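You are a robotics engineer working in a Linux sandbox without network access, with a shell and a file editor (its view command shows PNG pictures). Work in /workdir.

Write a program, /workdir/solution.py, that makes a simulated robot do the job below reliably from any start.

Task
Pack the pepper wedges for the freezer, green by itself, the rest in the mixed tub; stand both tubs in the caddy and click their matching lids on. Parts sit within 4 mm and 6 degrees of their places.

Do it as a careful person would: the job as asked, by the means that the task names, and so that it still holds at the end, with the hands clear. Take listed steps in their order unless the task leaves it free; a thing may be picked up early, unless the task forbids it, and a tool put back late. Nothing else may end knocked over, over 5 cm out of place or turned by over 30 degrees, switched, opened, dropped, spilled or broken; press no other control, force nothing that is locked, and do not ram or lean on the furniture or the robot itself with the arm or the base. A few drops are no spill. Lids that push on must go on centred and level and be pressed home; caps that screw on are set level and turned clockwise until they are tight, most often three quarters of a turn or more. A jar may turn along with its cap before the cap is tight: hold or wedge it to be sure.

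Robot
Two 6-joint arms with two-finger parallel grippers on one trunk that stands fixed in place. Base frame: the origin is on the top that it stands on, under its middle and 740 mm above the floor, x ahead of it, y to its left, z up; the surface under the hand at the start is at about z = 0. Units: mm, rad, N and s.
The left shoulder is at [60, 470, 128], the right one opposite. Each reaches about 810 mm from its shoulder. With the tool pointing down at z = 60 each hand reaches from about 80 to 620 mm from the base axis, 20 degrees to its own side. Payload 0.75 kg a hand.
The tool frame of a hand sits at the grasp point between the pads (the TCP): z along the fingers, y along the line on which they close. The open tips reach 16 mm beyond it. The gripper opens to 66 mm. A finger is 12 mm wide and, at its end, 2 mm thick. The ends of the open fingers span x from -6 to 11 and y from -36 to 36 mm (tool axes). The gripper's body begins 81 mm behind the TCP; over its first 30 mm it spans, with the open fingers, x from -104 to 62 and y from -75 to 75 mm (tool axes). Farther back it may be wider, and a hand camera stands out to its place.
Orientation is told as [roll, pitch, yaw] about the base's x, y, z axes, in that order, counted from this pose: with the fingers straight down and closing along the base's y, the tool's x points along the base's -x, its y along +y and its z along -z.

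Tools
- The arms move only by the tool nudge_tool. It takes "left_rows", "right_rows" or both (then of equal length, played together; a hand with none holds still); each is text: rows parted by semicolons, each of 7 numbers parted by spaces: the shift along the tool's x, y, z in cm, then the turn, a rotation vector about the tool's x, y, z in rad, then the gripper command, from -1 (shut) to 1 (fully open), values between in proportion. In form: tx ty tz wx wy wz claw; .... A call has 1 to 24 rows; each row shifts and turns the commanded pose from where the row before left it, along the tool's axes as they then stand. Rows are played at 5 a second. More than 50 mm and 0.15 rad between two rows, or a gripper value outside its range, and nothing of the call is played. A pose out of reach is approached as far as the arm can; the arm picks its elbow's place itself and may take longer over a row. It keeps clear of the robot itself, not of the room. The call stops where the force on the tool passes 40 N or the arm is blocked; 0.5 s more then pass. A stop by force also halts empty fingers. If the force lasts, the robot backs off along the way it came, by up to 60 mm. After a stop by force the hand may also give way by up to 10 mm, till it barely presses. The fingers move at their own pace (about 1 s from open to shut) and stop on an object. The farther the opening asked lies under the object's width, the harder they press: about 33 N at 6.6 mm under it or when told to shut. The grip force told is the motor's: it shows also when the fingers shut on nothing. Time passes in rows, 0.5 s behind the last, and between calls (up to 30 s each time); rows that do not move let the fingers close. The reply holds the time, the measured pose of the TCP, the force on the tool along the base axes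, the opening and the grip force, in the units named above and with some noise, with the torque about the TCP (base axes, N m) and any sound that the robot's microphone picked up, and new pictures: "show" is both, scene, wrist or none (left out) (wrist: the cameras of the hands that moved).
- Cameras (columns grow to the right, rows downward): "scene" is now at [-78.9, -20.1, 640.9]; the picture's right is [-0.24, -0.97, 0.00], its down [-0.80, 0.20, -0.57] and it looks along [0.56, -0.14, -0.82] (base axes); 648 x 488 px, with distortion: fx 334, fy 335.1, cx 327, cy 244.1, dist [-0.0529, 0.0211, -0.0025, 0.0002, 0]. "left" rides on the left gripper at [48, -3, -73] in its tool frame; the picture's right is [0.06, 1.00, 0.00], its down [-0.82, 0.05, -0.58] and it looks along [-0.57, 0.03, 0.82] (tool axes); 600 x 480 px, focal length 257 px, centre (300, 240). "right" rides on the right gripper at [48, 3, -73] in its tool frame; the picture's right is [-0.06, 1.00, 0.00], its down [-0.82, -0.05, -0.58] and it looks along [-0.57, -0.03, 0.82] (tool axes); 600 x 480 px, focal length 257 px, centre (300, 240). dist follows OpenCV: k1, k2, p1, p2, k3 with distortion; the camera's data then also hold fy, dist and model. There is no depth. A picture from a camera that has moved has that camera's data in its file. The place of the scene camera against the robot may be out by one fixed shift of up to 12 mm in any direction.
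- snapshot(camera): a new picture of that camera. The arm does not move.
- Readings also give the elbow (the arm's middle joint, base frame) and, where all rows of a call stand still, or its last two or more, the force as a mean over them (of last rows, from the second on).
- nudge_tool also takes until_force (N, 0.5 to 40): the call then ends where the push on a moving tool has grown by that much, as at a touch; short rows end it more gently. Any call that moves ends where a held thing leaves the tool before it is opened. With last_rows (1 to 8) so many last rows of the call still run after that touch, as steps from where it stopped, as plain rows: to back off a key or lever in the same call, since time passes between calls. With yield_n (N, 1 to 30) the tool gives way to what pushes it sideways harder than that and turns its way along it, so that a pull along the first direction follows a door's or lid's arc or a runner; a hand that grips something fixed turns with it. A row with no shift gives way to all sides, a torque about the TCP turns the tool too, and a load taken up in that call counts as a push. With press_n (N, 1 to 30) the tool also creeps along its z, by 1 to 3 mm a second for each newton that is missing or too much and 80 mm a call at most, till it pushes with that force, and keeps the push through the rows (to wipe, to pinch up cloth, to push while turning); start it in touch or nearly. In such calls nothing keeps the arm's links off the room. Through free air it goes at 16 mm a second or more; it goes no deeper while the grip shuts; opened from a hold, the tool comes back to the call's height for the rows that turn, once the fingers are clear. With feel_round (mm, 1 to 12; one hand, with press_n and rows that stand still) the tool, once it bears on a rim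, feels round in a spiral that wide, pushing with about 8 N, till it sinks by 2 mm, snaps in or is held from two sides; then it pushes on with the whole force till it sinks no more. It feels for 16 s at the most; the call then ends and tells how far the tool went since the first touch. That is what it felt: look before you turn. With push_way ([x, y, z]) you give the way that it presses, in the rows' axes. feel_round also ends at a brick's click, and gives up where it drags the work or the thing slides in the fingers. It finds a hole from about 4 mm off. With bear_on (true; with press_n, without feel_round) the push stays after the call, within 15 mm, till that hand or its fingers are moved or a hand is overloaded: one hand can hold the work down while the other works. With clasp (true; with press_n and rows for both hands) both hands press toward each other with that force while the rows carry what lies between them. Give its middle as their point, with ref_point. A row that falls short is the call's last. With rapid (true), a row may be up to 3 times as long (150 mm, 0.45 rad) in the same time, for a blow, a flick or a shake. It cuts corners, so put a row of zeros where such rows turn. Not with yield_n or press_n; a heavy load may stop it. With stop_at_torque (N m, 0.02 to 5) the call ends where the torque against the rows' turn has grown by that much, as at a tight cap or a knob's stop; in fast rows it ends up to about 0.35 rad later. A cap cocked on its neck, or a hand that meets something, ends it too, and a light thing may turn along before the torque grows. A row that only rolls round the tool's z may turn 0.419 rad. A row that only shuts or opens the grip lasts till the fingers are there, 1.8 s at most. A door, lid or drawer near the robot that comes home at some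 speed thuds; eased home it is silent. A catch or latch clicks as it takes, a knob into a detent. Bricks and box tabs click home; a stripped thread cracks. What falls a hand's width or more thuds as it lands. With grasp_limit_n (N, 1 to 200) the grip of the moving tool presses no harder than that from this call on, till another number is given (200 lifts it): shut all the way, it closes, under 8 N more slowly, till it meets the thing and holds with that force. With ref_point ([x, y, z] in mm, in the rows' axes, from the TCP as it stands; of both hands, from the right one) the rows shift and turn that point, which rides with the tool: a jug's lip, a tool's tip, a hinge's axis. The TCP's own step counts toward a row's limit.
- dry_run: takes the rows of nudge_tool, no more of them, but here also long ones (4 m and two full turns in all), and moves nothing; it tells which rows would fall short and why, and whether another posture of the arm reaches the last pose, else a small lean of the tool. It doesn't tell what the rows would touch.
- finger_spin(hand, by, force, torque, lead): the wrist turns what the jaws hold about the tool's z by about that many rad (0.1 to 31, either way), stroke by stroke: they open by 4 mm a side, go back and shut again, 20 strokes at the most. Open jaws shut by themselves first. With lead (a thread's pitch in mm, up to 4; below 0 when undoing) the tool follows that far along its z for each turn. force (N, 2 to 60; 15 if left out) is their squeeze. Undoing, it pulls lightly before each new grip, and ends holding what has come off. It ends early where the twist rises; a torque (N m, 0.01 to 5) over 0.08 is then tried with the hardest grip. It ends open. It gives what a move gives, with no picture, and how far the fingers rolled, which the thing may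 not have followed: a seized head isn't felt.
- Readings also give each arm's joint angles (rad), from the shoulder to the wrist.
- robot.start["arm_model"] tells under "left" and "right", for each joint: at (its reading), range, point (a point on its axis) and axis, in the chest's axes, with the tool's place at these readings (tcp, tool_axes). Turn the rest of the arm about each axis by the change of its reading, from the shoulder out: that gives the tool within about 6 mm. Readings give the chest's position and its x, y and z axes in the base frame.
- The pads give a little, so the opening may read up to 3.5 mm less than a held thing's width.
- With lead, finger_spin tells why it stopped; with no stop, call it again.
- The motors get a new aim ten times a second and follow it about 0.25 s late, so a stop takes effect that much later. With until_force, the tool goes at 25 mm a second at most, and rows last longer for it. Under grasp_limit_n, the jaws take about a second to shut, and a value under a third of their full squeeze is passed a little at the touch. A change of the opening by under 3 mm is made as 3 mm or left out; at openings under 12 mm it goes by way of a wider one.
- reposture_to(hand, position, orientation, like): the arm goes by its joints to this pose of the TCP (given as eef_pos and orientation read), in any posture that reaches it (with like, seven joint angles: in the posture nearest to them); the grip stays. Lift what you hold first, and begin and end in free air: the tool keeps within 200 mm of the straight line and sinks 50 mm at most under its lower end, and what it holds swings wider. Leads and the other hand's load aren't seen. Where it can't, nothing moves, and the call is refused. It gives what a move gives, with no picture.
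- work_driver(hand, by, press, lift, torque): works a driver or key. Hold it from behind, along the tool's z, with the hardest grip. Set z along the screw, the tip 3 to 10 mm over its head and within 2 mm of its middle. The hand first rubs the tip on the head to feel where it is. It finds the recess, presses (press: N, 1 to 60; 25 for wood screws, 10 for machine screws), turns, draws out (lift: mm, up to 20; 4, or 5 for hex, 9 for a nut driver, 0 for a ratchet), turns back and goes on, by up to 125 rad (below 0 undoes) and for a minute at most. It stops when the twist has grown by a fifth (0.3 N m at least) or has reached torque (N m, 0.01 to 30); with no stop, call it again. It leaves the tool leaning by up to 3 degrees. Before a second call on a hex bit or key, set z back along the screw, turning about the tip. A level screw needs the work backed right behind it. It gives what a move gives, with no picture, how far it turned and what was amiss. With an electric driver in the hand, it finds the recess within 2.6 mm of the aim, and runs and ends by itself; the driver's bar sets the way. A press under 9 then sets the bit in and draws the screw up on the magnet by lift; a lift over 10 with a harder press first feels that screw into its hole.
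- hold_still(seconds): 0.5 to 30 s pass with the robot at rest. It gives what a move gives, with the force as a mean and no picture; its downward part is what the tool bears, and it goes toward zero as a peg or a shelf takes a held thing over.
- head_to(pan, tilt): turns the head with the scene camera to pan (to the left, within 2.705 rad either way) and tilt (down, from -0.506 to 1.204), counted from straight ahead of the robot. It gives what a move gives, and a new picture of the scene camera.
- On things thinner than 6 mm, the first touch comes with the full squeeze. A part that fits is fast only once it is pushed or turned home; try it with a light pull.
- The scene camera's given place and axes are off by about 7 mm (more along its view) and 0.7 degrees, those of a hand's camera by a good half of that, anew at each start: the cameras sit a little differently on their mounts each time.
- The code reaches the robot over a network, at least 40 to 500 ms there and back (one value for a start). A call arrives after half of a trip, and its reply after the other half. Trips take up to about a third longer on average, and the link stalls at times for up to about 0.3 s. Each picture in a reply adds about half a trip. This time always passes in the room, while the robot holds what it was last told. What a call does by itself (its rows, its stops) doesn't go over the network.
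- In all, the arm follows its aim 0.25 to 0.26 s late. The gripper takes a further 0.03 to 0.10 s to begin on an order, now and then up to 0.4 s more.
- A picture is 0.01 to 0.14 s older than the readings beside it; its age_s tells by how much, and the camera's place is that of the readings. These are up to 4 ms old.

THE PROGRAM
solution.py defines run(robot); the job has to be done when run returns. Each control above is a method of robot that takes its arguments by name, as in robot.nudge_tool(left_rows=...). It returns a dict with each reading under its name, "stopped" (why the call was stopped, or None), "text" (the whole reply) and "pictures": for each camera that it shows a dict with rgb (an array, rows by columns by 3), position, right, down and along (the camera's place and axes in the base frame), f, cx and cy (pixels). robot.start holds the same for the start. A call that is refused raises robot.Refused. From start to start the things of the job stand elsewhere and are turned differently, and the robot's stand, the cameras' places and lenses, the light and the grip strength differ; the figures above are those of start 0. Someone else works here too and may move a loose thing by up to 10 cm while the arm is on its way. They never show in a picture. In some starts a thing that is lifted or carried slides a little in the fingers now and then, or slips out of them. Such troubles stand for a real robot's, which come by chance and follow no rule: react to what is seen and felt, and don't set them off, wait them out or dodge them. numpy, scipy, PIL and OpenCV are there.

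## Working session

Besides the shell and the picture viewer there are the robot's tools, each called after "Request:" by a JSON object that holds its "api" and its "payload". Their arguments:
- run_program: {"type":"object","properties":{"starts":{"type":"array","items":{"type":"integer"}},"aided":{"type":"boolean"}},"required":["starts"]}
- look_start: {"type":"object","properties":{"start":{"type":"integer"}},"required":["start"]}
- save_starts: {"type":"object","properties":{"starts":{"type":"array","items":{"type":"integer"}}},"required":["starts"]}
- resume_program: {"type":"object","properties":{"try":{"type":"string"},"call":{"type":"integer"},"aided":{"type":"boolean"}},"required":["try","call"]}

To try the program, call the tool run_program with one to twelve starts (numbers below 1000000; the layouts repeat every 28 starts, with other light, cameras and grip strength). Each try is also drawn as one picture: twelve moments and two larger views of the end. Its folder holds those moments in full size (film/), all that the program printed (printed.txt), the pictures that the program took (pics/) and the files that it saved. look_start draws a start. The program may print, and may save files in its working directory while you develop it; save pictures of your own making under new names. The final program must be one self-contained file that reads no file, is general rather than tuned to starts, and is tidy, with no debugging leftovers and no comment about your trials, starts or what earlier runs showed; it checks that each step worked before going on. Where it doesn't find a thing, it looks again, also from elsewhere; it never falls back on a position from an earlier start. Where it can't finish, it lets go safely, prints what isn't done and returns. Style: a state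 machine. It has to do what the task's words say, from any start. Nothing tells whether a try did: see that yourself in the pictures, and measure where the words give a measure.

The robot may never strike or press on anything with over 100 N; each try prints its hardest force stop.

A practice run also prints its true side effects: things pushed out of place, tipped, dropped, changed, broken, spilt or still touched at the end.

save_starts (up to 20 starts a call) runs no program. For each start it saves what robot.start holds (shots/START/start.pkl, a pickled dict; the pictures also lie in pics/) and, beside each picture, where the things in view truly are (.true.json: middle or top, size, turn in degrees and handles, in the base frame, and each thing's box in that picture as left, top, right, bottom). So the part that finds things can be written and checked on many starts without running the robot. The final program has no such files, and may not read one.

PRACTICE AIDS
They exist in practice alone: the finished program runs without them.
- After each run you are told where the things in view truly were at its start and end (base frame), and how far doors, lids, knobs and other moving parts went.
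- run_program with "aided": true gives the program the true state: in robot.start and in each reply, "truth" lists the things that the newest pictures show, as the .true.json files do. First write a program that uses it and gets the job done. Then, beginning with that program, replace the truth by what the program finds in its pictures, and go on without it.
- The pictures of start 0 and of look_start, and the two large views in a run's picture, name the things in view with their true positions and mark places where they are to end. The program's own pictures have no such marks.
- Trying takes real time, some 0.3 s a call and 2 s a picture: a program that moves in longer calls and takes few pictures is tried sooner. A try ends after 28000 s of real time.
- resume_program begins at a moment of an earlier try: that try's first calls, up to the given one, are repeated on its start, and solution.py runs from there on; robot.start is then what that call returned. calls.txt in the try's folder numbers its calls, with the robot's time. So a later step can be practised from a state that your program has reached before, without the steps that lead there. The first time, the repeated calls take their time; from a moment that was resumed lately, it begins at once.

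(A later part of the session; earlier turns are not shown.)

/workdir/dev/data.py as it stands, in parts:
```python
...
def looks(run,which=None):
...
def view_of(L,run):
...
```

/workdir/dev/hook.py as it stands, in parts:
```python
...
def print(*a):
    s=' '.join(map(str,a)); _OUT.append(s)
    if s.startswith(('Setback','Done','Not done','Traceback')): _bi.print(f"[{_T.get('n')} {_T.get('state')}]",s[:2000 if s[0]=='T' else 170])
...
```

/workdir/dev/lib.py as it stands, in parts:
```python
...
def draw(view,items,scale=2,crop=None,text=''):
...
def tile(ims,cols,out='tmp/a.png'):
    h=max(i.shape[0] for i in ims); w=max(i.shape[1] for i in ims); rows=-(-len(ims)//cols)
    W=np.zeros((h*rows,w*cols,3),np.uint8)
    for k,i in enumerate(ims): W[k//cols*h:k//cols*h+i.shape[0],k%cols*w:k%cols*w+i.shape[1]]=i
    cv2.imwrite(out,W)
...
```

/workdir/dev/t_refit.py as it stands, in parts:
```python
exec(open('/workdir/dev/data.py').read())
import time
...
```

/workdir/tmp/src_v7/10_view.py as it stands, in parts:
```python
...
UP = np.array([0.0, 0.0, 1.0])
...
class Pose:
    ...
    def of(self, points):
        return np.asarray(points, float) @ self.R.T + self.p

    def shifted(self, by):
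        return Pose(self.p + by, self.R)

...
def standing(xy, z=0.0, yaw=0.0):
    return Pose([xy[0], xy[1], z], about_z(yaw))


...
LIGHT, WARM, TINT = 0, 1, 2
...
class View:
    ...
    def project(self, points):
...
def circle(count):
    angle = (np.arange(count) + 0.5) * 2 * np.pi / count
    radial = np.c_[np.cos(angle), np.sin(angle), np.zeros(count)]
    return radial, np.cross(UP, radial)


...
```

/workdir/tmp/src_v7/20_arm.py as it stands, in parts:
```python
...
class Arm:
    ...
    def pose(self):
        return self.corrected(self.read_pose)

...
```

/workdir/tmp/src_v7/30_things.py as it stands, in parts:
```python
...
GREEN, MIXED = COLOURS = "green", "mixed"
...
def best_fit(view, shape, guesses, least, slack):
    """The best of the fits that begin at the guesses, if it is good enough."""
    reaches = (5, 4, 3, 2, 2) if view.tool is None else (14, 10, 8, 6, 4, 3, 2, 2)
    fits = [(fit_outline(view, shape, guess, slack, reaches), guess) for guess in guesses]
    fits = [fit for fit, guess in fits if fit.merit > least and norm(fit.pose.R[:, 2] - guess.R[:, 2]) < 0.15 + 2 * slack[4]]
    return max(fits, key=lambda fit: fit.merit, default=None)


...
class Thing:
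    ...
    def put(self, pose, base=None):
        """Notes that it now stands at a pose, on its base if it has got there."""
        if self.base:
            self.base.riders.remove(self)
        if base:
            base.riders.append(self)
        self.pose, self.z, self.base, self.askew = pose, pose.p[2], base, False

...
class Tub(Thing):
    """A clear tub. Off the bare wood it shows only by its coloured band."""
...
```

View /workdir/runs/028_start1009/film.png

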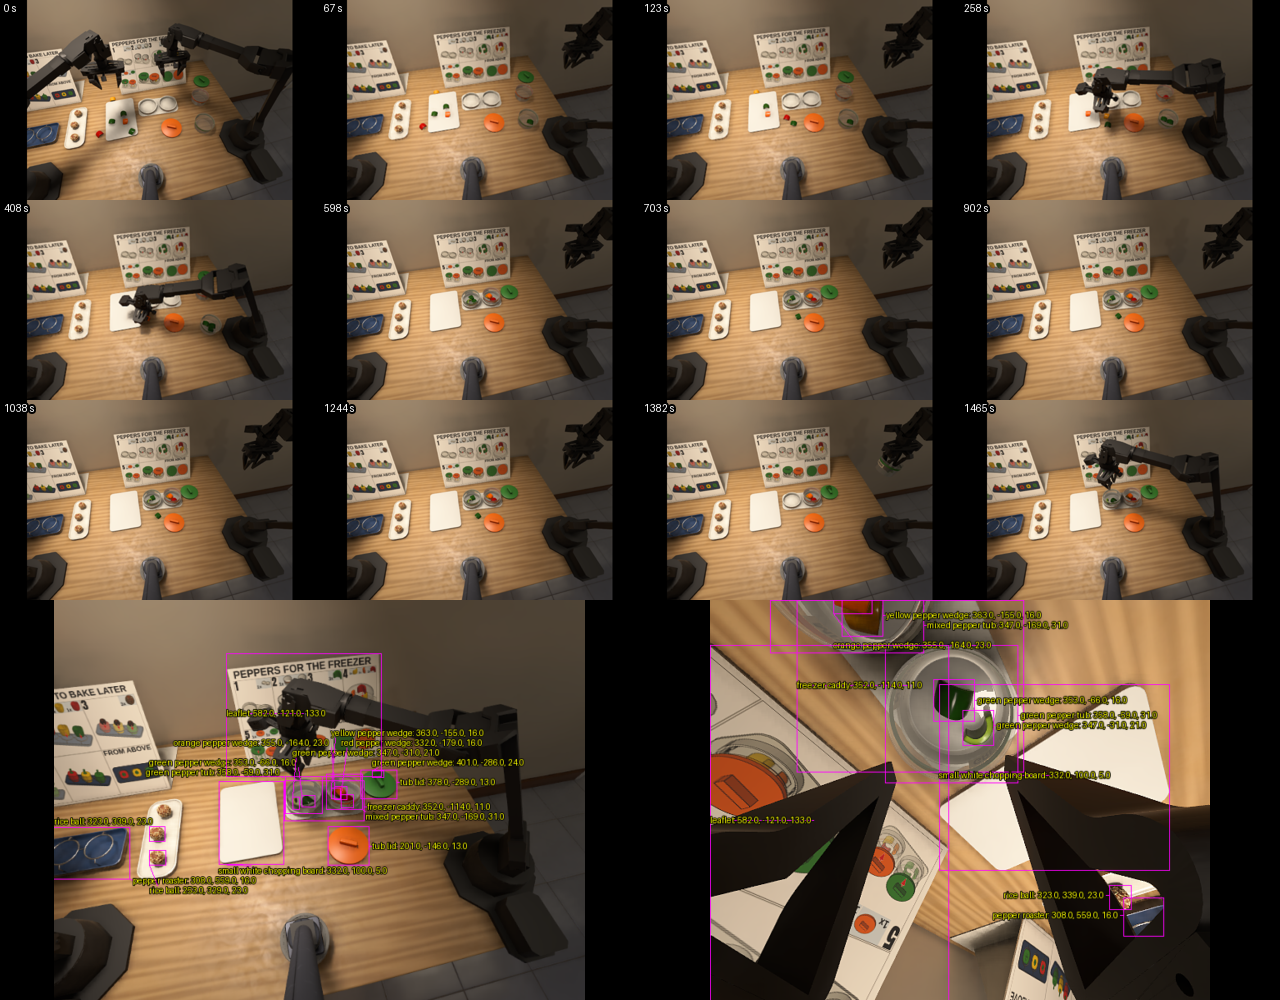

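```bash
cd /workdir; sed -n "325,484p;780,860p" runs/028_start1009/trace.txt | cut -c1-170 | grep -v "level tilt" | grep -v "^ *[0-9]* to .* 1 miss"
```

```text
     grip (0, 200) 2.8
[258] t=490 set_tub right 
     259 to [ 311.4 -164.8  120. ] 5 miss [ 0.8 -0.3  0.4] 0.4 lean 7 tw 0.0 F [-7.4, -11.0, -3.4]
     grip (16.8,) 16.8
     grip (0,) 0.0
Setback: INJECTED slip of mixed tub at [ 312. -165.  121.] share 0.7
[261] t=498 recover right 
     grip (0,) 0.0
     grip (8.0,) 8.0
[264] t=502 survey right 
     265 to [ 280. -490.  260.] 2 miss [-2.8  2.2  2. ] 0.6 lean 0 tw 0.1 F [-2.1, 1.4, -8.9]
     wedges [] leaflets [array([ 479.9, -125.8]), array([474.9, 472.1])]
[266] t=506 pick_tub right 
     267 to [ 352.9 -113.5  135. ] 2 miss [ 0.9 -1.  -2.8] 0.6 lean 0 tw -0.0 F [-9.7, -13.9, -4.2]
     sight caddy False [ 352.9 -113.5    0. ] [ 0.9 -3.5] merit -1.00 
     269 to [ 352.9 -113.5  175. ] 2 miss [-1.6  0.6  1.9] 0.3 lean 0 tw 1.5 F [-0.4, -0.3, -8.2]
     sight caddy False [ 352.9 -113.5    0. ] [ 0.9 -3.5] merit -1.00 
     271 to [ 352.9 -113.5  215. ] 2 miss [ 1.3 -0.6 -0.3] 0.3 lean 0 tw 2.7 F [-11.7, -14.8, -8.5]
     sight caddy True [ 353.4 -110.1    1.1] [ 1.4 -0.1] merit 0.44 
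     274 to [ 352.8 -172.   170. ] 2 miss [ 1.1 -0.9 -1.4] 0.4 lean 0 tw -0.0 F [12.2, 12.8, 3.1]
     sight mixed tub True [ 349.8 -168.5    4. ] [ 2.8 -2.5] merit 0.79 
[275] t=525 sight_lid right 
     276 to [ 482.1 -441.    95. ] 5 miss [-1.3  1.2 -2.4] 0.3 lean 0 tw -0.3 F [2.6, 0.2, 5.8]
     sight green tub's lid True [ 476.6 -440.7   -1.6] [-0.4 -1.7] merit 0.93 
[277] t=530 sight_tub right 
     279 to [358.9 -50.9 109.4] 4 miss [-0.4 -0.8 -2.1] 0.3 lean 16 tw 0.6 F [-10.2, -12.5, -2.7]
     sight green tub True [356.4 -52.6   2. ] [ 1.4 -0.6] merit 0.40 
[280] t=537 pick_lid right 
     281 to [ 465.4 -445.    71. ] 3 miss [-1.   0.9 -2. ] 0.2 lean 16 tw 0.4 F [1.6, 1.6, 5.9]
     sight green tub's lid True [ 478.7 -438.5   -1.5] [1.7 0.5] merit 0.85 
     grip (0, 200) 11.8
[287] t=549 press_lid right 
     288 to [ 374.6 -247.3  120. ] 9 miss [-1.6 -2.5 -1.7] 0.6 lean 16 tw 0.5 F [-9.0, -6.8, -4.2]
     grip (25.8,) 25.8
     grip (0,) 0.0
Setback: INJECTED slip of green tub's lid at [ 372. -250.  118.] share 0.7
[290] t=559 recover right 
     grip (0,) 0.0
     grip (8.0,) 8.0
[293] t=563 survey right 
     294 to [ 280. -490.  260.] 2 miss [-0.3 -1.   1. ] 0.5 lean 0 tw 0.1 F [1.7, 1.0, -7.6]
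     wedges [] leaflets [array([ 480. , -125.8]), array([474.9, 472.2])]
[295] t=567 sight_lid right 
     296 to [ 382.5 -245.7  140. ] 2 miss [ 4.1 -0.3 -2.1] 0.4 lean 0 tw -0.0 F [-10.0, -8.4, -2.0]
     sight green tub's lid True [ 365.2 -238.    28.2] [0.2 5. ] merit 0.79 askew
[297] t=570 pick_lid right 
     298 to [ 376.6 -278.3   87.4] 2 miss [-0.1  0.1 -1.2] 0.3 lean 37 tw 0.8 F [0.5, 2.1, 3.0]
     sight green tub's lid True [ 361.6 -234.9   27.8] [-3.4  8.1] merit 0.84 askew
     grip (0, 200) 11.8
[304] t=582 put_down right 
     305 to [ 382.9 -289.6   63.3] 3 miss [-1.1 -1.3 -1.4] 0.3 lean 0 tw -0.4 F [2.9, 0.8, 6.2]
     load shift [ 3.4 -0.5  0.4] [ 0.2  0.4 -0. ]
     307 to [ 379.3 -289.6   31.9] 2 miss [-0.7  0.1  0.1] 0.6 lean 0 tw -0.4 F [2.7, 0.7, 6.2]
     press (3, 1.4) None moved [ 0.   0.  -6.1] F [0.6, -0.5, 9.4]
     grip (19.8,) 19.8
[310] t=594 survey right 
     311 to [ 280. -490.  260.] 2 miss [ 0.5 -2.2 -1.7] 0.6 lean 0 tw 0.1 F [2.9, 1.4, -7.0]
     wedges [] leaflets [array([ 479.9, -125.8]), array([474.8, 472.3])]
[312] t=598 sight_lid right 
     313 to [ 380.8 -291.4   95. ] 2 miss [ 0.1 -0.2 -2.1] 0.2 lean 0 tw -0.0 F [-9.6, -5.9, -0.5]
     sight green tub's lid True [ 379.5 -292.7   -3.2] [ 1.5 -4.7] merit 0.93 
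[314] t=602 sight_tub right 
     315 to [353.6 -53.1 106.5] 2 miss [ 2.8 -0.6 -2.1] 0.4 lean 0 tw 0.6 F [-10.9, -16.7, -3.2]
     sight green tub False [353.4 -56.1   2. ] [-1.6 -4.1] merit -1.00 
     317 to [353.4 -56.1 150. ] 2 miss [-1.5  1.2  1.1] 0.2 lean 0 tw -0.0 F [1.0, 1.9, -7.2]
     sight green tub False [353.4 -56.1   2. ] [-1.6 -4.1] merit -1.00 
     319 to [353.4 -56.1 190. ] 2 miss [0.4 0.1 4.5] 0.3 lean 3 tw -1.5 F [10.7, 13.4, 1.6]
     sight green tub True [355.9 -54.2   2. ] [ 0.9 -2.2] merit 0.34 
     321 to [356.1 -51.2 106.5] 2 miss [ 0.  -0.8 -5.4] 0.7 lean 0 tw 0.6 F [3.4, 4.9, 5.3]
     sight green tub False [355.9 -54.2   2. ] [ 0.9 -2.2] merit -1.00 
     323 to [355.9 -54.2 150. ] 2 miss [-0.8  0.8  1.6] 0.3 lean 0 tw -0.0 F [-1.1, -2.0, -8.5]
     sight green tub False [355.9 -54.2   2. ] [ 0.9 -2.2] merit -1.00 
     325 to [355.9 -54.2 190. ] 2 miss [-0.1 -1.1  2.7] 0.4 lean 3 tw -1.5 F [8.3, 10.7, 0.2]
     sight green tub True [355.5 -54.3   2.2] [ 0.5 -2.3] merit 0.37 
     327 to [355.6 -51.3 106.7] 2 miss [-0.3 -0.7 -4.3] 0.6 lean 0 tw 0.6 F [-0.7, -1.7, 2.7]
     sight green tub False [355.5 -54.3   2.2] [ 0.5 -2.3] merit -1.00 
     329 to [355.5 -54.3 150. ] 2 miss [0.6 0.  1. ] 0.4 lean 0 tw -0.0 F [0.9, 0.6, -7.3]
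     sight green tub False [355.5 -54.3   2.2] [ 0.5 -2.3] merit -1.00 
     331 to [355.5 -54.3 190. ] 2 miss [-0.6 -0.4  2.5] 0.3 lean 3 tw -1.5 F [6.5, 8.1, -2.4]
     sight green tub False [355.5 -54.3   2.2] [ 0.5 -2.3] merit -1.00 
     333 to [355.5 -54.3 230. ] 2 miss [ 0.2 -0.4 -0.7] 0.3 lean 10 tw -2.7 F [14.5, 19.3, 9.0]
     sight green tub False [355.5 -54.3   2.2] [ 0.5 -2.3] merit -1.00 
     335 to [355.5 -54.3 270. ] 2 miss [-1.4 -1.2 -2.7] 0.6 lean 17 tw -2.7 F [7.4, 10.5, 2.5]
     sight green tub False [355.5 -54.3   2.2] [ 0.5 -2.3] merit -1.00 
Setback: the green tub is not where it was
[336] t=641 recover right 
[336] t=641 survey right 
     337 to [ 280. -490.  260.] 2 miss [-1.1  0.  -3.7] 0.3 lean 0 tw 0.1 F [8.1, 0.4, 7.0]
     wedges [('g', 351, -71, 8), ('g', 368, -53, 7)] leaflets [array([ 479.9, -125.8]), array([474.8, 472.2])]
[338] t=647 pick_wedge right ('green', array([351.3, -71.3,  12. ]))
     339 to [351.3 -71.3 105. ] 2 miss [-0.  -0.6 -1.9] 0.3 lean 0 tw -0.0 F [-9.9, -14.2, -3.2]
     wedge [346.2 -68.2  10.9] axis z 0.0 crown z 1.0 misfit 0.4 (array([ 3.2, -0.2, -5.1]), [8.0, 23.0])
     341 to [356.1 -63.7  66.2] 2 miss [ 0.8 -0.9 -1.5] 0.4 lean 8 tw -0.5 F [-13.1, -17.0, -2.0]
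     wedge [346.1 -70.1  10.9] axis z 0.0 crown z 1.0 misfit 0.4 (array([ 3.1, -2.1, -5.1]), [8.0, 23.0])
     press (2, 1.2) None moved [-2.5 -3.7 -0.6] F [1.9, 3.2, 7.5]
     grip (0, 6) 26.0
[348] t=665 drop_wedge right 
     350 to [ 337.9 -268.3  170. ] 4 miss [0.7 0.7 2.8] 0.9 lean 0 tw -0.0 F [-11.6, -5.5, -5.8]
     sight green tub False [ 213.8 -166.6  -18.4] [-140.2 -107.6] merit 0.49 askew
     352 to [ 213.8 -166.6  170. ] 2 miss [ 0.6 -0.8  2.7] 0.5 lean 0 tw -0.0 F [-5.1, -10.5, -4.3]
     sight green tub False [361.5 -67.5  -1. ] [ 7.5 -8.5] merit 0.39 askew
     354 to [361.5 -67.5 170. ] 2 miss [ 0.8 -1.5  2. ] 0.4 lean 0 tw -0.0 F [-12.2, -17.3, -7.6]
     sight green tub False [361.5 -67.5  -1. ] [ 7.5 -8.5] merit -1.00 askew
     356 to [361.5 -67.5 210. ] 2 miss [2.1 0.4 5.4] 0.8 lean 4 tw -1.5 F [7.8, 10.0, 0.2]
     sight green tub False [361.5 -67.5  -1. ] [ 7.5 -8.5] merit -1.00 askew
Setback: the green tub is not where it was
[357] t=687 recover right 
     grip (0,) 26.0
[358] t=688 put_down right 
     359 to [260.  -70.   50.4] 3 miss [-0.5 -1.1 -0.6] 0.5 lean 0 tw -0.9 F [2.0, 2.7, 5.5]
     grip (34.0,) 34.0
[363] t=698 survey right 
     364 to [ 280. -490.  260.] 2 miss [ 1.2 -0.6 -1.6] 0.7 lean 0 tw 0.1 F [-8.4, 2.1, -7.9]
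     wedges [('g', 368, -61, 5), ('g', 248, -77, 7)] leaflets [array([ 479.9, -125.8]), array([474.8, 472.3])]
[365] t=702 pick_wedge right ('green', array([247.5, -77. ,  12. ]))
     366 to [247.5 -77.  105. ] 2 miss [ 0.9 -2.  -1.1] 0.6 lean 0 tw -0.0 F [-6.6, -13.3, -3.4]
     wedge [255.  -71.9   6.9] axis z 0.0 crown z 1.0 misfit 0.3 (array([ 3. , -0.9, -1.1]), [0.0, 15.0])
     368 to [257.9 -71.2  62.5] 2 miss [-1.  -0.4 -2.3] 0.3 lean 0 tw -0.8 F [0.6, 2.7, 4.3]
     wedge [254.  -72.9   6.9] axis z 0.0 crown z 1.0 misfit 0.4 (array([ 2. , -1.9, -1.1]), [0.0, 15.0])
     press (2, 1.2) None moved [ 0.2  0.8 -3.4] F [2.2, 1.3, 10.5]
     grip (0, 6) 26.0
[375] t=722 drop_wedge right 
     377 to [ 354.2 -276.5  170. ] 4 miss [ 0.3 -0.1 -2.6] 0.3 lean 0 tw -0.0 F [-8.3, -7.4, -5.6]
     sight green tub False [362.8 -67.9  -0.9] [ 8.8 -8.9] merit 0.42 askew
     379 to [362.8 -67.9 170. ] 4 miss [ 0.3 -1.8 -1.5] 0.5 lean 0 tw -0.0 F [-13.7, -16.4, -8.1]
     sight green tub False [362.8 -67.9  -0.9] [ 8.8 -8.9] merit -1.00 askew
     381 to [362.8 -67.9 210. ] 2 miss [-0.6  0.6  3.5] 0.6 lean 5 tw -1.5 F [10.8, 11.7, 2.0]
     sight green tub False [362.8 -67.9  -0.9] [ 8.8 -8.9] merit -1.00 askew
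     383 to [362.8 -67.9 250. ] 2 miss [-1.  -0.5 -0.5] 0.4 lean 12 tw -2.7 F [13.0, 15.7, 6.6]
     sight green tub False [ 374.1 -262.9   -6.8] [  20.1 -203.9] merit 0.58 askew
Setback: the green tub is not where it was
[384] t=747 recover right 
     grip (0,) 25.8
     638 to [ 364.9 -283.2  170. ] 4 miss [ 0.  -0.8 -3.3] 0.2 lean 0 tw -0.0 F [-10.1, -7.2, -5.4]
     sight green tub True [ 372.  -296.8  -21.3] [  18.  -237.8] merit 0.56 askew
     grip (34.0,) 34.0
     sight green tub True [ 374.2 -293.1  -21.1] [  20.2 -234.1] merit 0.93 askew
[644] t=1346 pick_wedge right ('green', array([368.2, -61. ,  12. ]))
     645 to [368.2 -61.  105. ] 2 miss [ 1.6 -0.6 -0.8] 0.3 lean 0 tw -0.0 F [-11.2, -15.9, -2.7]
     wedge [376.3 -62.3  10.9] axis z 0.0 crown z 1.0 misfit 0.6 (array([ 2.3, -0.3, -5.1]), [8.0, 23.0])
     647 to [380.9 -79.7  62.8] 3 miss [ 6.1 -1.1  7.3] 1.3 lean 16 tw -2.1 F [5.4, 2.5, 11.6]
     wedge [367.8 -60.7  10.9] axis z 0.0 crown z 1.0 misfit 1.7 (array([-6.2,  0.3, -7.1]), [8.0, 29.0])
     650 to [365.1 -50.6  64.2] 3 miss [-1.4  0.1 -3.5] 0.5 lean 8 tw 0.9 F [2.9, 3.1, 4.6]
     wedge [376.4 -58.2  10.9] axis z 0.0 crown z 1.0 misfit 0.6 (array([ 2.4,  0.8, -5.1]), [8.0, 23.0])
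Setback: the right hand has come down on something
[653] t=1369 recover right 
     grip (46.5,) 40.5
[655] t=1376 survey right 
     656 to [ 280. -490.  260.] 2 miss [-0.7  2.3 -1.1] 0.5 lean 0 tw 0.1 F [2.0, 1.1, -7.5]
     wedges [] leaflets [array([ 479.5, -125.9]), array([474.8, 472.5])]
[657] t=1382 pick_tub right 
   ! 658 nudge_tool None thud
     658 to [ 351.7 -117.5  135. ] 2 miss [ 3.6 -3.6 -5.5] 1.0 lean 0 tw -0.0 F [-8.7, -13.1, -4.0]
     sight caddy True [ 354.6 -116.2   -0.5] [ 2.6 -2.2] merit 0.51 
     660 to [ 380.3 -294.3  170. ] 2 miss [-3.6 -1.1 -5.2] 0.6 lean 0 tw -0.0 F [11.7, 6.7, 1.7]
     sight green tub True [ 373.9 -297.6  -20.5] [ 95.9 146.4] merit 0.95 askew
     662 to [ 324.1 -305.6   76.5] 2 miss [-1.4 -0.8 -0.7] 0.5 lean 5 tw 1.2 F [11.0, 6.4, -0.4]
     sight green tub True [ 375.  -295.1  -26.3] [ 97.  148.9] merit 0.60 askew
     664 to [ 331.2 -271.1   71. ] 3 miss [-0.6 -0.4 -1.4] 0.2 lean 6 tw 0.4 F [1.6, 1.1, 7.1]
     sight green tub True [ 372.4 -293.8  -26.8] [ 94.4 150.2] merit 0.78 askew
     grip (0, 200) 0.0
Setback: the fingers have shut at 0 mm
[669] t=1402 recover right 
     grip (8.0,) 8.0
[671] t=1406 survey right 
     672 to [ 280. -490.  260.] 2 miss [-1.6  1.4  1.5] 0.5 lean 0 tw 0.1 F [1.2, 1.3, -7.0]
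     wedges [] leaflets [array([ 479.9, -125.8]), array([474.9, 472.2])]
[673] t=1410 pick_tub right 
     674 to [ 351.7 -117.6  135. ] 2 miss [ 1.6 -1.6 -2.9] 0.5 lean 0 tw -0.0 F [-10.3, -14.0, -4.4]
     sight caddy True [ 354.3 -116.3   -0.7] [ 2.3 -2.3] merit 0.47 
     676 to [ 285.2 -451.8  170. ] 2 miss [-1.2  0.5 -0.5] 0.5 lean 0 tw -0.0 F [10.7, 2.7, 0.6]
     sight green tub True [ 275.8 -448.7    0. ] [-2.2 -4.7] merit 0.94 
     678 to [ 240.5 -409.1   95.6] 2 miss [-0.4  0.4 -1.2] 0.4 lean 7 tw 0.3 F [9.7, 3.8, 1.6]
     sight green tub True [ 279.5 -447.5    1.2] [ 1.5 -3.5] merit 0.54 
     grip (0, 200) 1.8
[684] t=1429 set_tub right 
     685 to [315.9 -44.2  87.4] 3 miss [-0.5 -1.3 -1.4] 0.4 lean 7 tw 0.2 F [1.9, 3.5, 6.4]
     load shift [ 0.   0.2 -3.8] [-0.8  0.1 -0.1]
     caddy refit (array([-1. ,  0.8,  1.8]), '0.36')
     press (3, 1.4) None moved [ 0.3  0.4 -1.7] F [-1.6, 0.0, 6.3]
     grip (9.8,) 9.8
     691 to [360.4 -59.  125. ] 2 miss [-0.7  0.2 -2.8] 0.4 lean 0 tw -0.0 F [-12.4, -16.3, -4.5]
     sight green tub False [360.4 -59.    4. ] [2.4 0. ] merit -1.00 
     693 to [360.4 -59.  165. ] 2 miss [ 0.2 -1.   3.2] 0.4 lean 0 tw 1.5 F [-7.0, -6.6, -7.2]
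     sight green tub True [360.5 -58.8   2.5] [2.5 0.2] merit 0.41 
[694] t=1449 survey right 
     695 to [ 280. -490.  260.] 2 miss [ 0.4 -1.   1.1] 0.4 lean 0 tw 0.1 F [1.7, 1.2, -7.4]
     wedges [] leaflets [array([ 480. , -125.8]), array([474.3, 510.3])]
[696] t=1456 sight_lid right 
     697 to [ 381.2 -291.5   95. ] 2 miss [ 1.9 -0.1 -1.3] 0.5 lean 0 tw -0.0 F [-9.5, -6.2, 0.5]
     sight green tub's lid True [ 379.7 -292.5   -2.7] [ 1.7 -3.5] merit 0.93 
[698] t=1459 sight_tub right 
     699 to [357.6 -57.9 107. ] 2 miss [ 1.  -0.9 -2.3] 0.2 lean 0 tw 0.5 F [-10.3, -16.6, -4.3]
     sight green tub False [357.4 -60.9   2.5] [-0.6 -1.9] merit -1.00 
```

```bash
cd /workdir; cat > tmp/a.py <<'E'
exec(open('/workdir/dev/data.py').read())
run='runs/028_start1009'
ims=[]
for L in looks(run):
    if L['n'] in (243,245,280,316,318,320):
        v=view_of(L,run); v.slack=(20,20,4,.02,.02,.1); t=Tub(GREEN); t.put(standing([356,-53],4))
        f=best_fit(v,t.shape,[t.pose.shifted(s) for s in np.vstack([0*UP,4*circle(6)[0]])],0,v.slack)
        print(L['n'],f.merit,f.shown,f.matched,f.pose.p)
        c=v.project(t.pose.of([0,0,40])); box=(max(c[0]-150,0),max(c[1]-150,0),max(c[0]-150,0)+300,max(c[1]-150,0)+300)
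        a=draw(v,[(f.pose,t.shape)],1.5,crop=box,text=str(L['n']))
        v.rgb=np.dstack([128+v.channels[...,TINT]*900]*3); b=draw(v,[],1.5,crop=box)
        ims+=[a,b]
tile(ims,4)
E
python3 tmp/a.py
```

```text
243 0.28231028380305834 0.8472222222222222 0.30671006591502026 [357.65 -53.63   2.84]
245 0.39725790092382746 0.9583333333333334 0.405802059068304 [357.32 -52.33   3.1 ]
280 0.40331490665604175 0.8333333333333334 0.44180934430720903 [356.12 -52.82   2.01]
316 0.2783345083982169 0.8194444444444444 0.3074732204599274 [357.72 -53.16   2.84]
318 0.31345073528225637 1.0 0.31345073528225637 [357.59 -54.35   2.99]
320 0.34387056657578796 1.0 0.34387056657578796 [355.92 -54.19   1.95]
```

View /workdir/tmp/a.png

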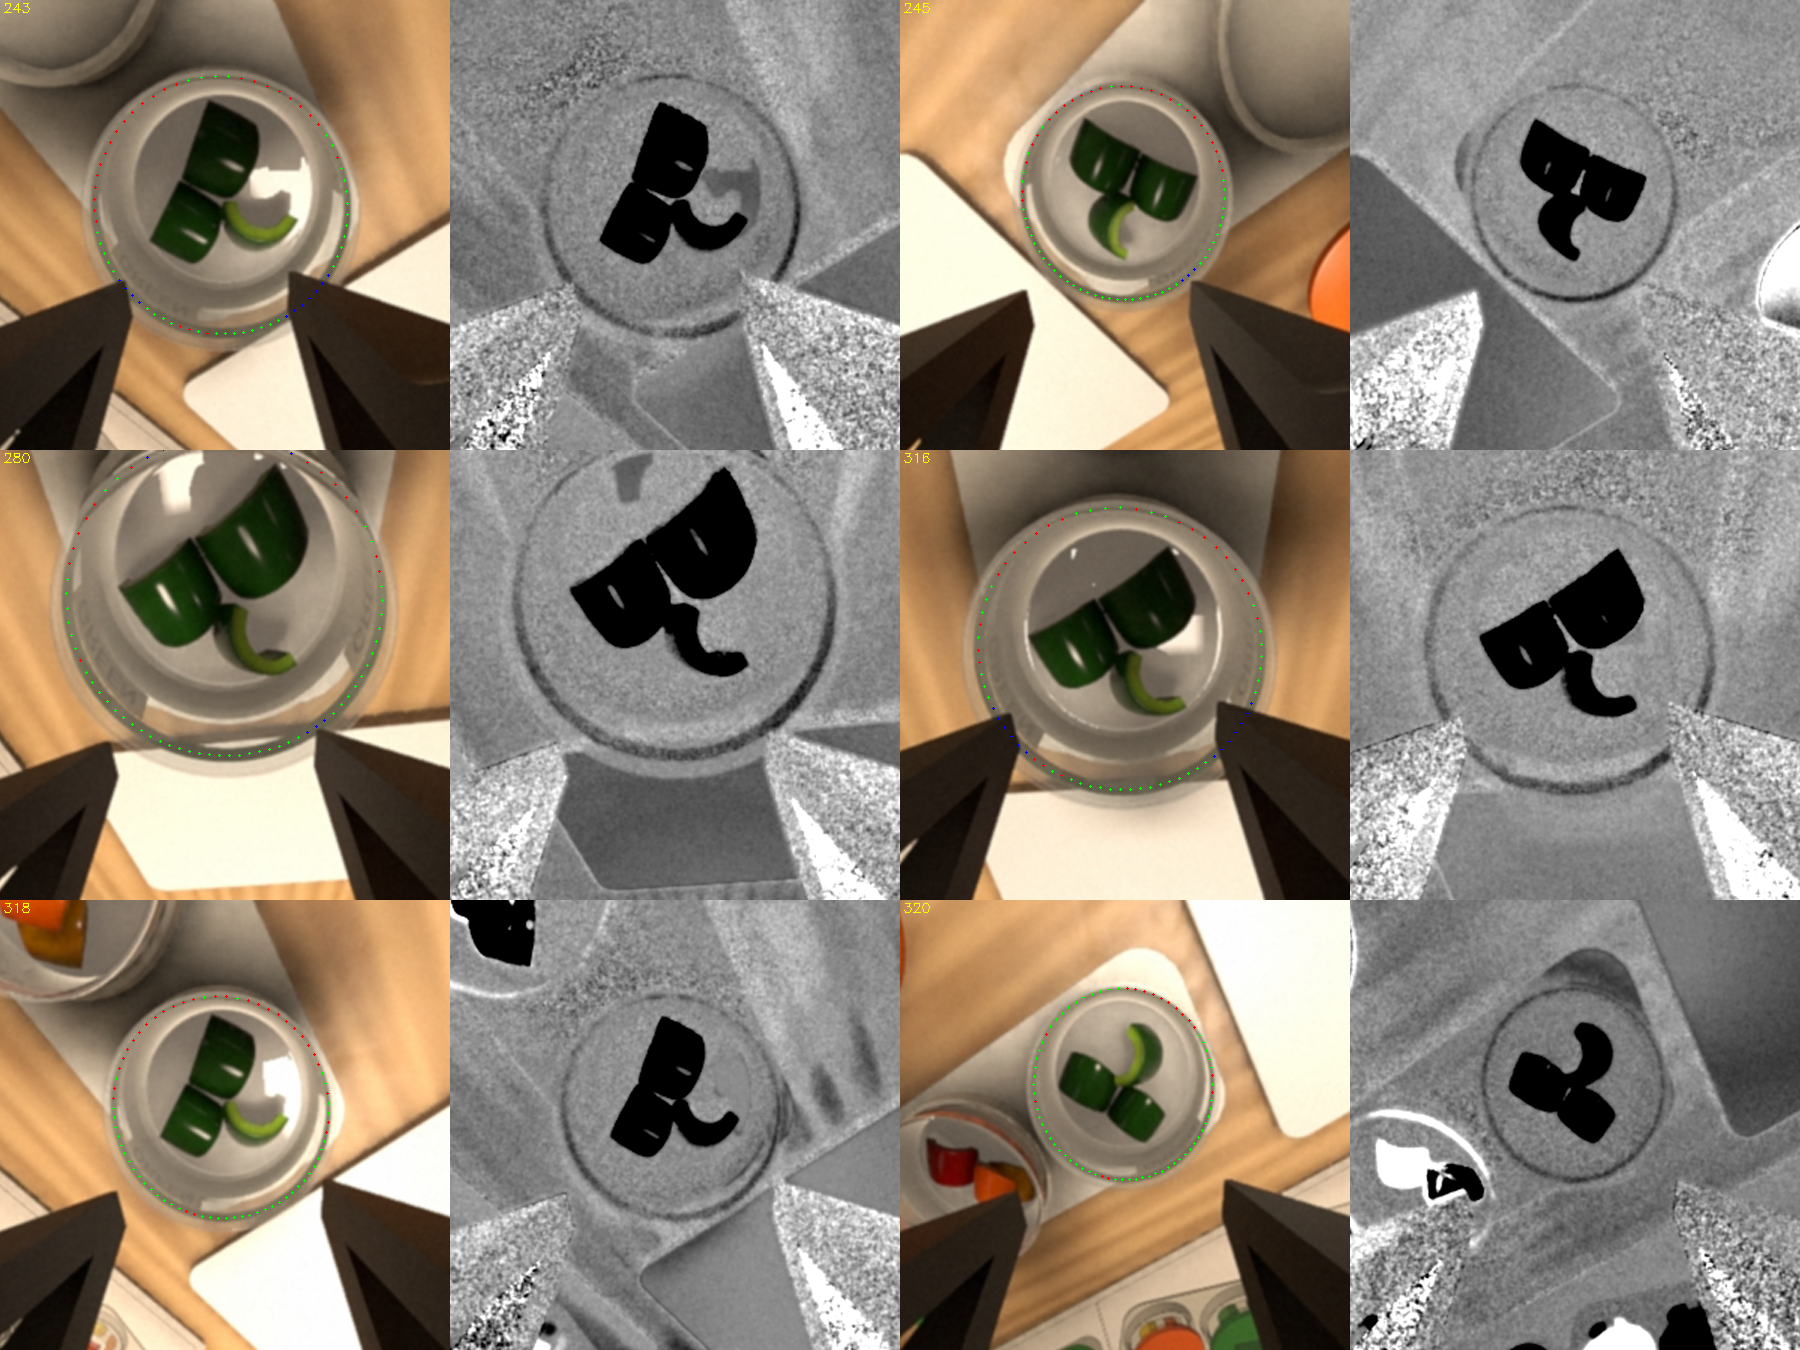

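```bash
cd /workdir; ls; wc -l src/*.py; cat build.sh; cat src/00_head.py src/10_view.py
```

```text
__pycache__
build.sh
dev
pics
runs
shots
solution.py
src
start0
tmp
   10 src/00_head.py
  263 src/10_view.py
  311 src/20_arm.py
  323 src/30_things.py
   87 src/40_wedges.py
  130 src/50_table.py
  118 src/60_grasps.py
  590 src/70_job.py
 1832 total
#!/bin/bash
# build.sh [extra files]: solution.py = src parts (+ extras)
cd /workdir; cat src/[0-9]*.py "$@" > solution.py; python3 -m py_compile solution.py
"""Packs pepper wedges into two tubs by colour, stands the tubs in their caddy and clicks the lids on."""
import copy
import itertools

import cv2
import numpy as np
from numpy.linalg import norm
from scipy.optimize import least_squares
from scipy.spatial.transform import Rotation

# ----------------------------------------------------------------------------- geometry

UP = np.array([0.0, 0.0, 1.0])


def vec(*parts):
    return np.hstack(parts).astype(float)


def unit(v):
    return v / np.maximum(norm(v, axis=-1, keepdims=True), 1e-9)


def turn(rotvec):
    return cv2.Rodrigues(np.asarray(rotvec, float))[0]


def turn_of(matrix):
    return Rotation.from_matrix(matrix).as_rotvec()


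def about_z(angle):
    return turn([0, 0, angle])


def heading(angle):
    return np.array([np.cos(angle), np.sin(angle), 0.0])


def bearing(v):
    return np.arctan2(v[1], v[0])


def wrap(angle, period=2 * np.pi):
    return (angle + period / 2) % period - period / 2


def apart(a, b):
    """Level distance between places."""
    return norm(np.asarray(a)[..., :2] - np.asarray(b)[..., :2], axis=-1)


def swing(a, b):
    """The shortest rotation that takes direction a to direction b."""
    axis = np.cross(unit(a), unit(b))
    return turn(unit(axis) * np.arctan2(norm(axis), unit(a) @ unit(b)))


class Pose:
    """A place p and axes R (as columns)."""

    def __init__(self, p, R=None):
        self.p = np.array(p, float)
        self.R = np.eye(3) if R is None else np.array(R, float)

    def __mul__(self, other):
        return Pose(self.p + self.R @ other.p, self.R @ other.R)

    def inv(self):
        return Pose(-self.R.T @ self.p, self.R.T)

    def of(self, points):
        return np.asarray(points, float) @ self.R.T + self.p

    def shifted(self, by):
        return Pose(self.p + by, self.R)

    def spun(self, angle):
        """Turned about its own z."""
        return Pose(self.p, self.R @ about_z(angle))

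    def upright(self, height):
        """Set upright about the point at this height on its z."""
        return Pose(self.of(height * UP) - height * UP, about_z(self.yaw))

    @property
    def yaw(self):
        return bearing(self.R[:, 0])

    @property
    def lean(self):
        return np.arccos(np.clip(abs(self.R[2, 2]), 0, 1))


def standing(xy, z=0.0, yaw=0.0):
    return Pose([xy[0], xy[1], z], about_z(yaw))


# ----------------------------------------------------------------------------- pictures

LIGHT, WARM, TINT = 0, 1, 2
WOOD_WARMTH = 0.65
WOOD_SAMPLES = np.array([[x, y, 0.0] for x in range(100, 450, 12) for y in range(-600, 350, 12)])


class View:
    """A picture with its camera. Its channels are the logarithms of brightness, of warmth (wood
    against white things) and of tint (red against green), so that shadows do not change a colour.
    The light's and the camera's colour cast are taken out, going by the wooden top."""

    def __init__(self, picture, camera=None):
        axes = np.array([picture["right"], picture["down"], picture["along"]], float).T
        self.camera = camera or Pose(picture["position"], turn(turn_of(axes)))
        self.focal = vec(picture["f"], picture.get("fy", picture["f"]))
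        self.centre = vec(picture["cx"], picture["cy"]) - 0.5
        self.dist = np.array(picture.get("dist", np.zeros(5)), float)
        self.rgb = cv2.GaussianBlur(np.asarray(picture["rgb"], np.float32), (0, 0), 0.7)
        r, g, b = np.moveaxis(np.log(self.rgb + 6), -1, 0)
        self.channels = np.dstack([(r + g + b) / 3, r - b, r - 1.7 * g + 0.7 * b])
        self.clear = np.ones(self.rgb.shape[:2], np.float32)
        self.read = self.tool = None                # of a hand's camera: the hand's pose as read, and corrected
        self.slack = 20, 20, 4, 0.01, 0.01, 0.1     # how far a thing that stands level may seem out of place
        pixels = self.project(WOOD_SAMPLES)
        top = self.sample(self.channels, pixels)[self.shows(pixels)]
        wood = top[(top[:, LIGHT] > 4) & (np.abs(top[:, WARM] - WOOD_WARMTH) < 0.33) & (np.abs(top[:, TINT]) < 0.15)]
        if len(wood) > 40:
            self.channels[..., 1:] -= np.median(wood[:, 1:], 0) - [WOOD_WARMTH, 0]

    def project(self, points):
        c = (np.asarray(points, float) - self.camera.p) @ self.camera.R
        x, y = np.moveaxis(np.clip(c[..., :2] / np.maximum(c[..., 2:], 1.0), -2.2, 2.2), -1, 0)
        k1, k2, p1, p2, k3 = self.dist
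        r2 = np.minimum(x * x + y * y, 2.5)
        gain = 1 + r2 * (k1 + r2 * (k2 + r2 * k3))
        u = x * gain + 2 * p1 * x * y + p2 * (r2 + 2 * x * x)
        v = y * gain + 2 * p2 * x * y + p1 * (r2 + 2 * y * y)
        return np.stack([u, v], -1) * self.focal + self.centre

    def rays(self, pixels):
        flat = (np.asarray(pixels, float).reshape(-1, 1, 2) - self.centre) / self.focal
        xy = cv2.undistortPoints(flat, np.eye(3), self.dist)[:, 0]
        return (np.c_[xy, np.ones(len(xy))] @ self.camera.R.T).reshape(np.shape(pixels)[:-1] + (3,))

    def onto(self, pixels, z):
        """Where the pixels' rays meet the level plane at height z."""
        rays = self.rays(pixels)
        return self.camera.p + rays * (z - self.camera.p[2]) / np.minimum(rays[..., 2:], -1e-3)

    @staticmethod
    def sample(image, pixels):
        grid = np.asarray(pixels, np.float32).reshape(-1, np.shape(pixels)[-2], 2)
        got = cv2.remap(image, grid, None, cv2.INTER_LINEAR, borderMode=cv2.BORDER_REPLICATE)
        return got.reshape(np.shape(pixels)[:-1] + image.shape[2:])

    def cover(self, points, margin=0):
        """A mask of the pixels within the outline of the points."""
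        mask = np.zeros(self.clear.shape, np.uint8)
        hull = cv2.convexHull(np.round(self.project(points) * 4).astype(np.int32))
        cv2.fillConvexPoly(mask, hull, 1, shift=2)
        return cv2.dilate(mask, np.ones((2 * margin + 1,) * 2, np.uint8)) > 0

    def hide(self, points, margin=0):
        self.clear[self.cover(points, margin)] = 0

    def shows(self, pixels):
        """Which pixels lie in the picture and are not hidden."""
        size = np.array(self.clear.shape[::-1])
        inside = ((pixels > 1) & (pixels < size - 2)).all(-1)
        return inside & (self.sample(self.clear, pixels) > 0.99)


# ----------------------------------------------------------------------------- fitting outlines

def marks(at, along, out, channel, contrast, stripe=False):
    """Rows that tell where a thing shows an edge: its point, direction and outward side, and by
    about how much a channel rises outward. A stripe stands out from at - out to at + out."""
    rows = np.zeros((len(at), 12))
    rows[:, :3], rows[:, 3:6], rows[:, 6:9] = at, along, out
    rows[:, 9:] = channel, contrast, stripe
    return rows


def circle(count):
    angle = (np.arange(count) + 0.5) * 2 * np.pi / count
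    radial = np.c_[np.cos(angle), np.sin(angle), np.zeros(count)]
    return radial, np.cross(UP, radial)


def responses(view, pose, rows, reach):
    """How well each mark matches the picture at each half-pixel shift across it."""
    at, out = pose.of(rows[:, :3]), rows[:, 6:9] @ pose.R.T
    pixels = view.project(at)
    along = unit(view.project(at + 0.5 * rows[:, 3:6] @ pose.R.T) - pixels)
    across = np.c_[along[:, 1], -along[:, 0]]
    width = ((view.project(at + out) - pixels) * across).sum(1)
    across *= np.where(width < 0, -1, 1)[:, None]
    shifts = np.arange(-reach, reach + 0.01, 0.5)
    index = np.arange(len(rows)), slice(None), rows[:, 9].astype(int)

    def level(offset):
        line = pixels[:, None] + (shifts + offset[:, None])[..., None] * across[:, None]
        return sum(view.sample(view.channels, line + k * along[:, None])[index] for k in (-1.5, 0, 1.5)) / 3

    stripe = rows[:, 11] > 0
    edge = np.where(stripe, np.maximum(np.abs(width), 1.0), 0)
    rise = level(edge + 1.1) - level(edge - 1.1)
    if stripe.any():
        fall = level(-edge - 1.1) - level(-edge + 1.1)
        both = -(rise + fall) / 2 / rows[:, 10:11]
        weaker = np.minimum(-rise / rows[:, 10:11], -fall / rows[:, 10:11])
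        match = np.where(stripe[:, None], (both + weaker) / 2, rise / rows[:, 10:11])
    else:
        match = rise / rows[:, 10:11]
    room = (edge + 3)[:, None] * across
    shown = view.shows(pixels - room) & view.shows(pixels + room)
    return pixels, across, shifts, match, shown


def find_edges(view, pose, rows, reach):
    """The picture's nearest good edge for each mark: its pixel, its normal and a weight."""
    pixels, across, shifts, match, shown = responses(view, pose, rows, reach)
    peak = np.zeros_like(match, bool)
    peak[:, 1:-1] = (match[:, 1:-1] >= match[:, :-2]) & (match[:, 1:-1] > match[:, 2:])
    merit = np.where(peak, np.tanh(0.7 * match) * (1 - 0.4 * (shifts / reach) ** 2), -1)
    best = np.clip(merit.argmax(1), 1, len(shifts) - 2)
    i = np.arange(len(rows))
    a, b, c = match[i, best - 1], match[i, best], match[i, best + 1]
    shift = shifts[best] + 0.5 * np.clip((c - a) / np.maximum(4 * b - 2 * a - 2 * c, 1e-6), -0.5, 0.5)
    weight = np.where(shown & peak[i, best] & (b > 0.3), np.minimum(b, 1), 0)
    return pixels + shift[:, None] * across, across, weight, shown


class Fit:
    """A thing's pose as found in a picture, the share of its marks in view, the share of those that
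    matched, and the standard errors of its place and of its turn."""

    def __init__(self, pose, shown, matched, errors):
        self.pose, self.shown, self.matched, self.errors = pose, shown, matched, errors

    @property
    def merit(self):
        return self.matched * np.sqrt(self.shown)


def fit_outline(view, shape, guess, slack, reaches=(8, 6, 4, 3, 2, 2)):
    """Moves a shape from the guess till its marks lie on the picture's edges. slack holds how far the
    guess may be out along x, y, z (mm) and about them (rad). shape(eye) gives the marks seen from eye."""
    state, slack = np.zeros(6), np.maximum(np.array(slack, float), 1e-5)

    def posed(s):
        return Pose(guess.p + s[:3], turn(s[3:]) @ guess.R)

    steps = np.diag([0.1, 0.1, 0.1, 1e-3, 1e-3, 1e-3])
    for reach in reaches:
        rows = shape(posed(state).inv().of(view.camera.p))
        if reach > 5 and (rows[:, 9] != LIGHT).sum() > len(rows) / 6:
            rows = rows[rows[:, 9] != LIGHT]        # from afar, shading misleads
        edges, across, weight, shown = find_edges(view, posed(state), rows, reach)

        def misses(s):
            return ((view.project(posed(s).of(rows[:, :3])) - edges) * across).sum(1)

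        miss = misses(state)
        slope = np.array([(misses(state + step) - miss) / step.max() for step in steps]).T
        change = np.zeros(6)
        for scale in (0.5, 0.35, 0.25, 0.25):
            trust = weight / (1 + ((miss + slope @ change) / (scale * reach)) ** 2) ** 2
            normal = slope.T @ (slope * trust[:, None]) + np.diag(slack ** -2.0)
            change = -np.linalg.solve(normal, slope.T @ (trust * miss) + state / slack ** 2)
        state = state + change
    matched = (weight * (np.abs(miss + slope @ change) < 1.0)).sum() / max(shown.sum(), 1)
    return Fit(posed(state), shown.mean(), matched, np.sqrt(np.diag(np.linalg.inv(normal))))
```

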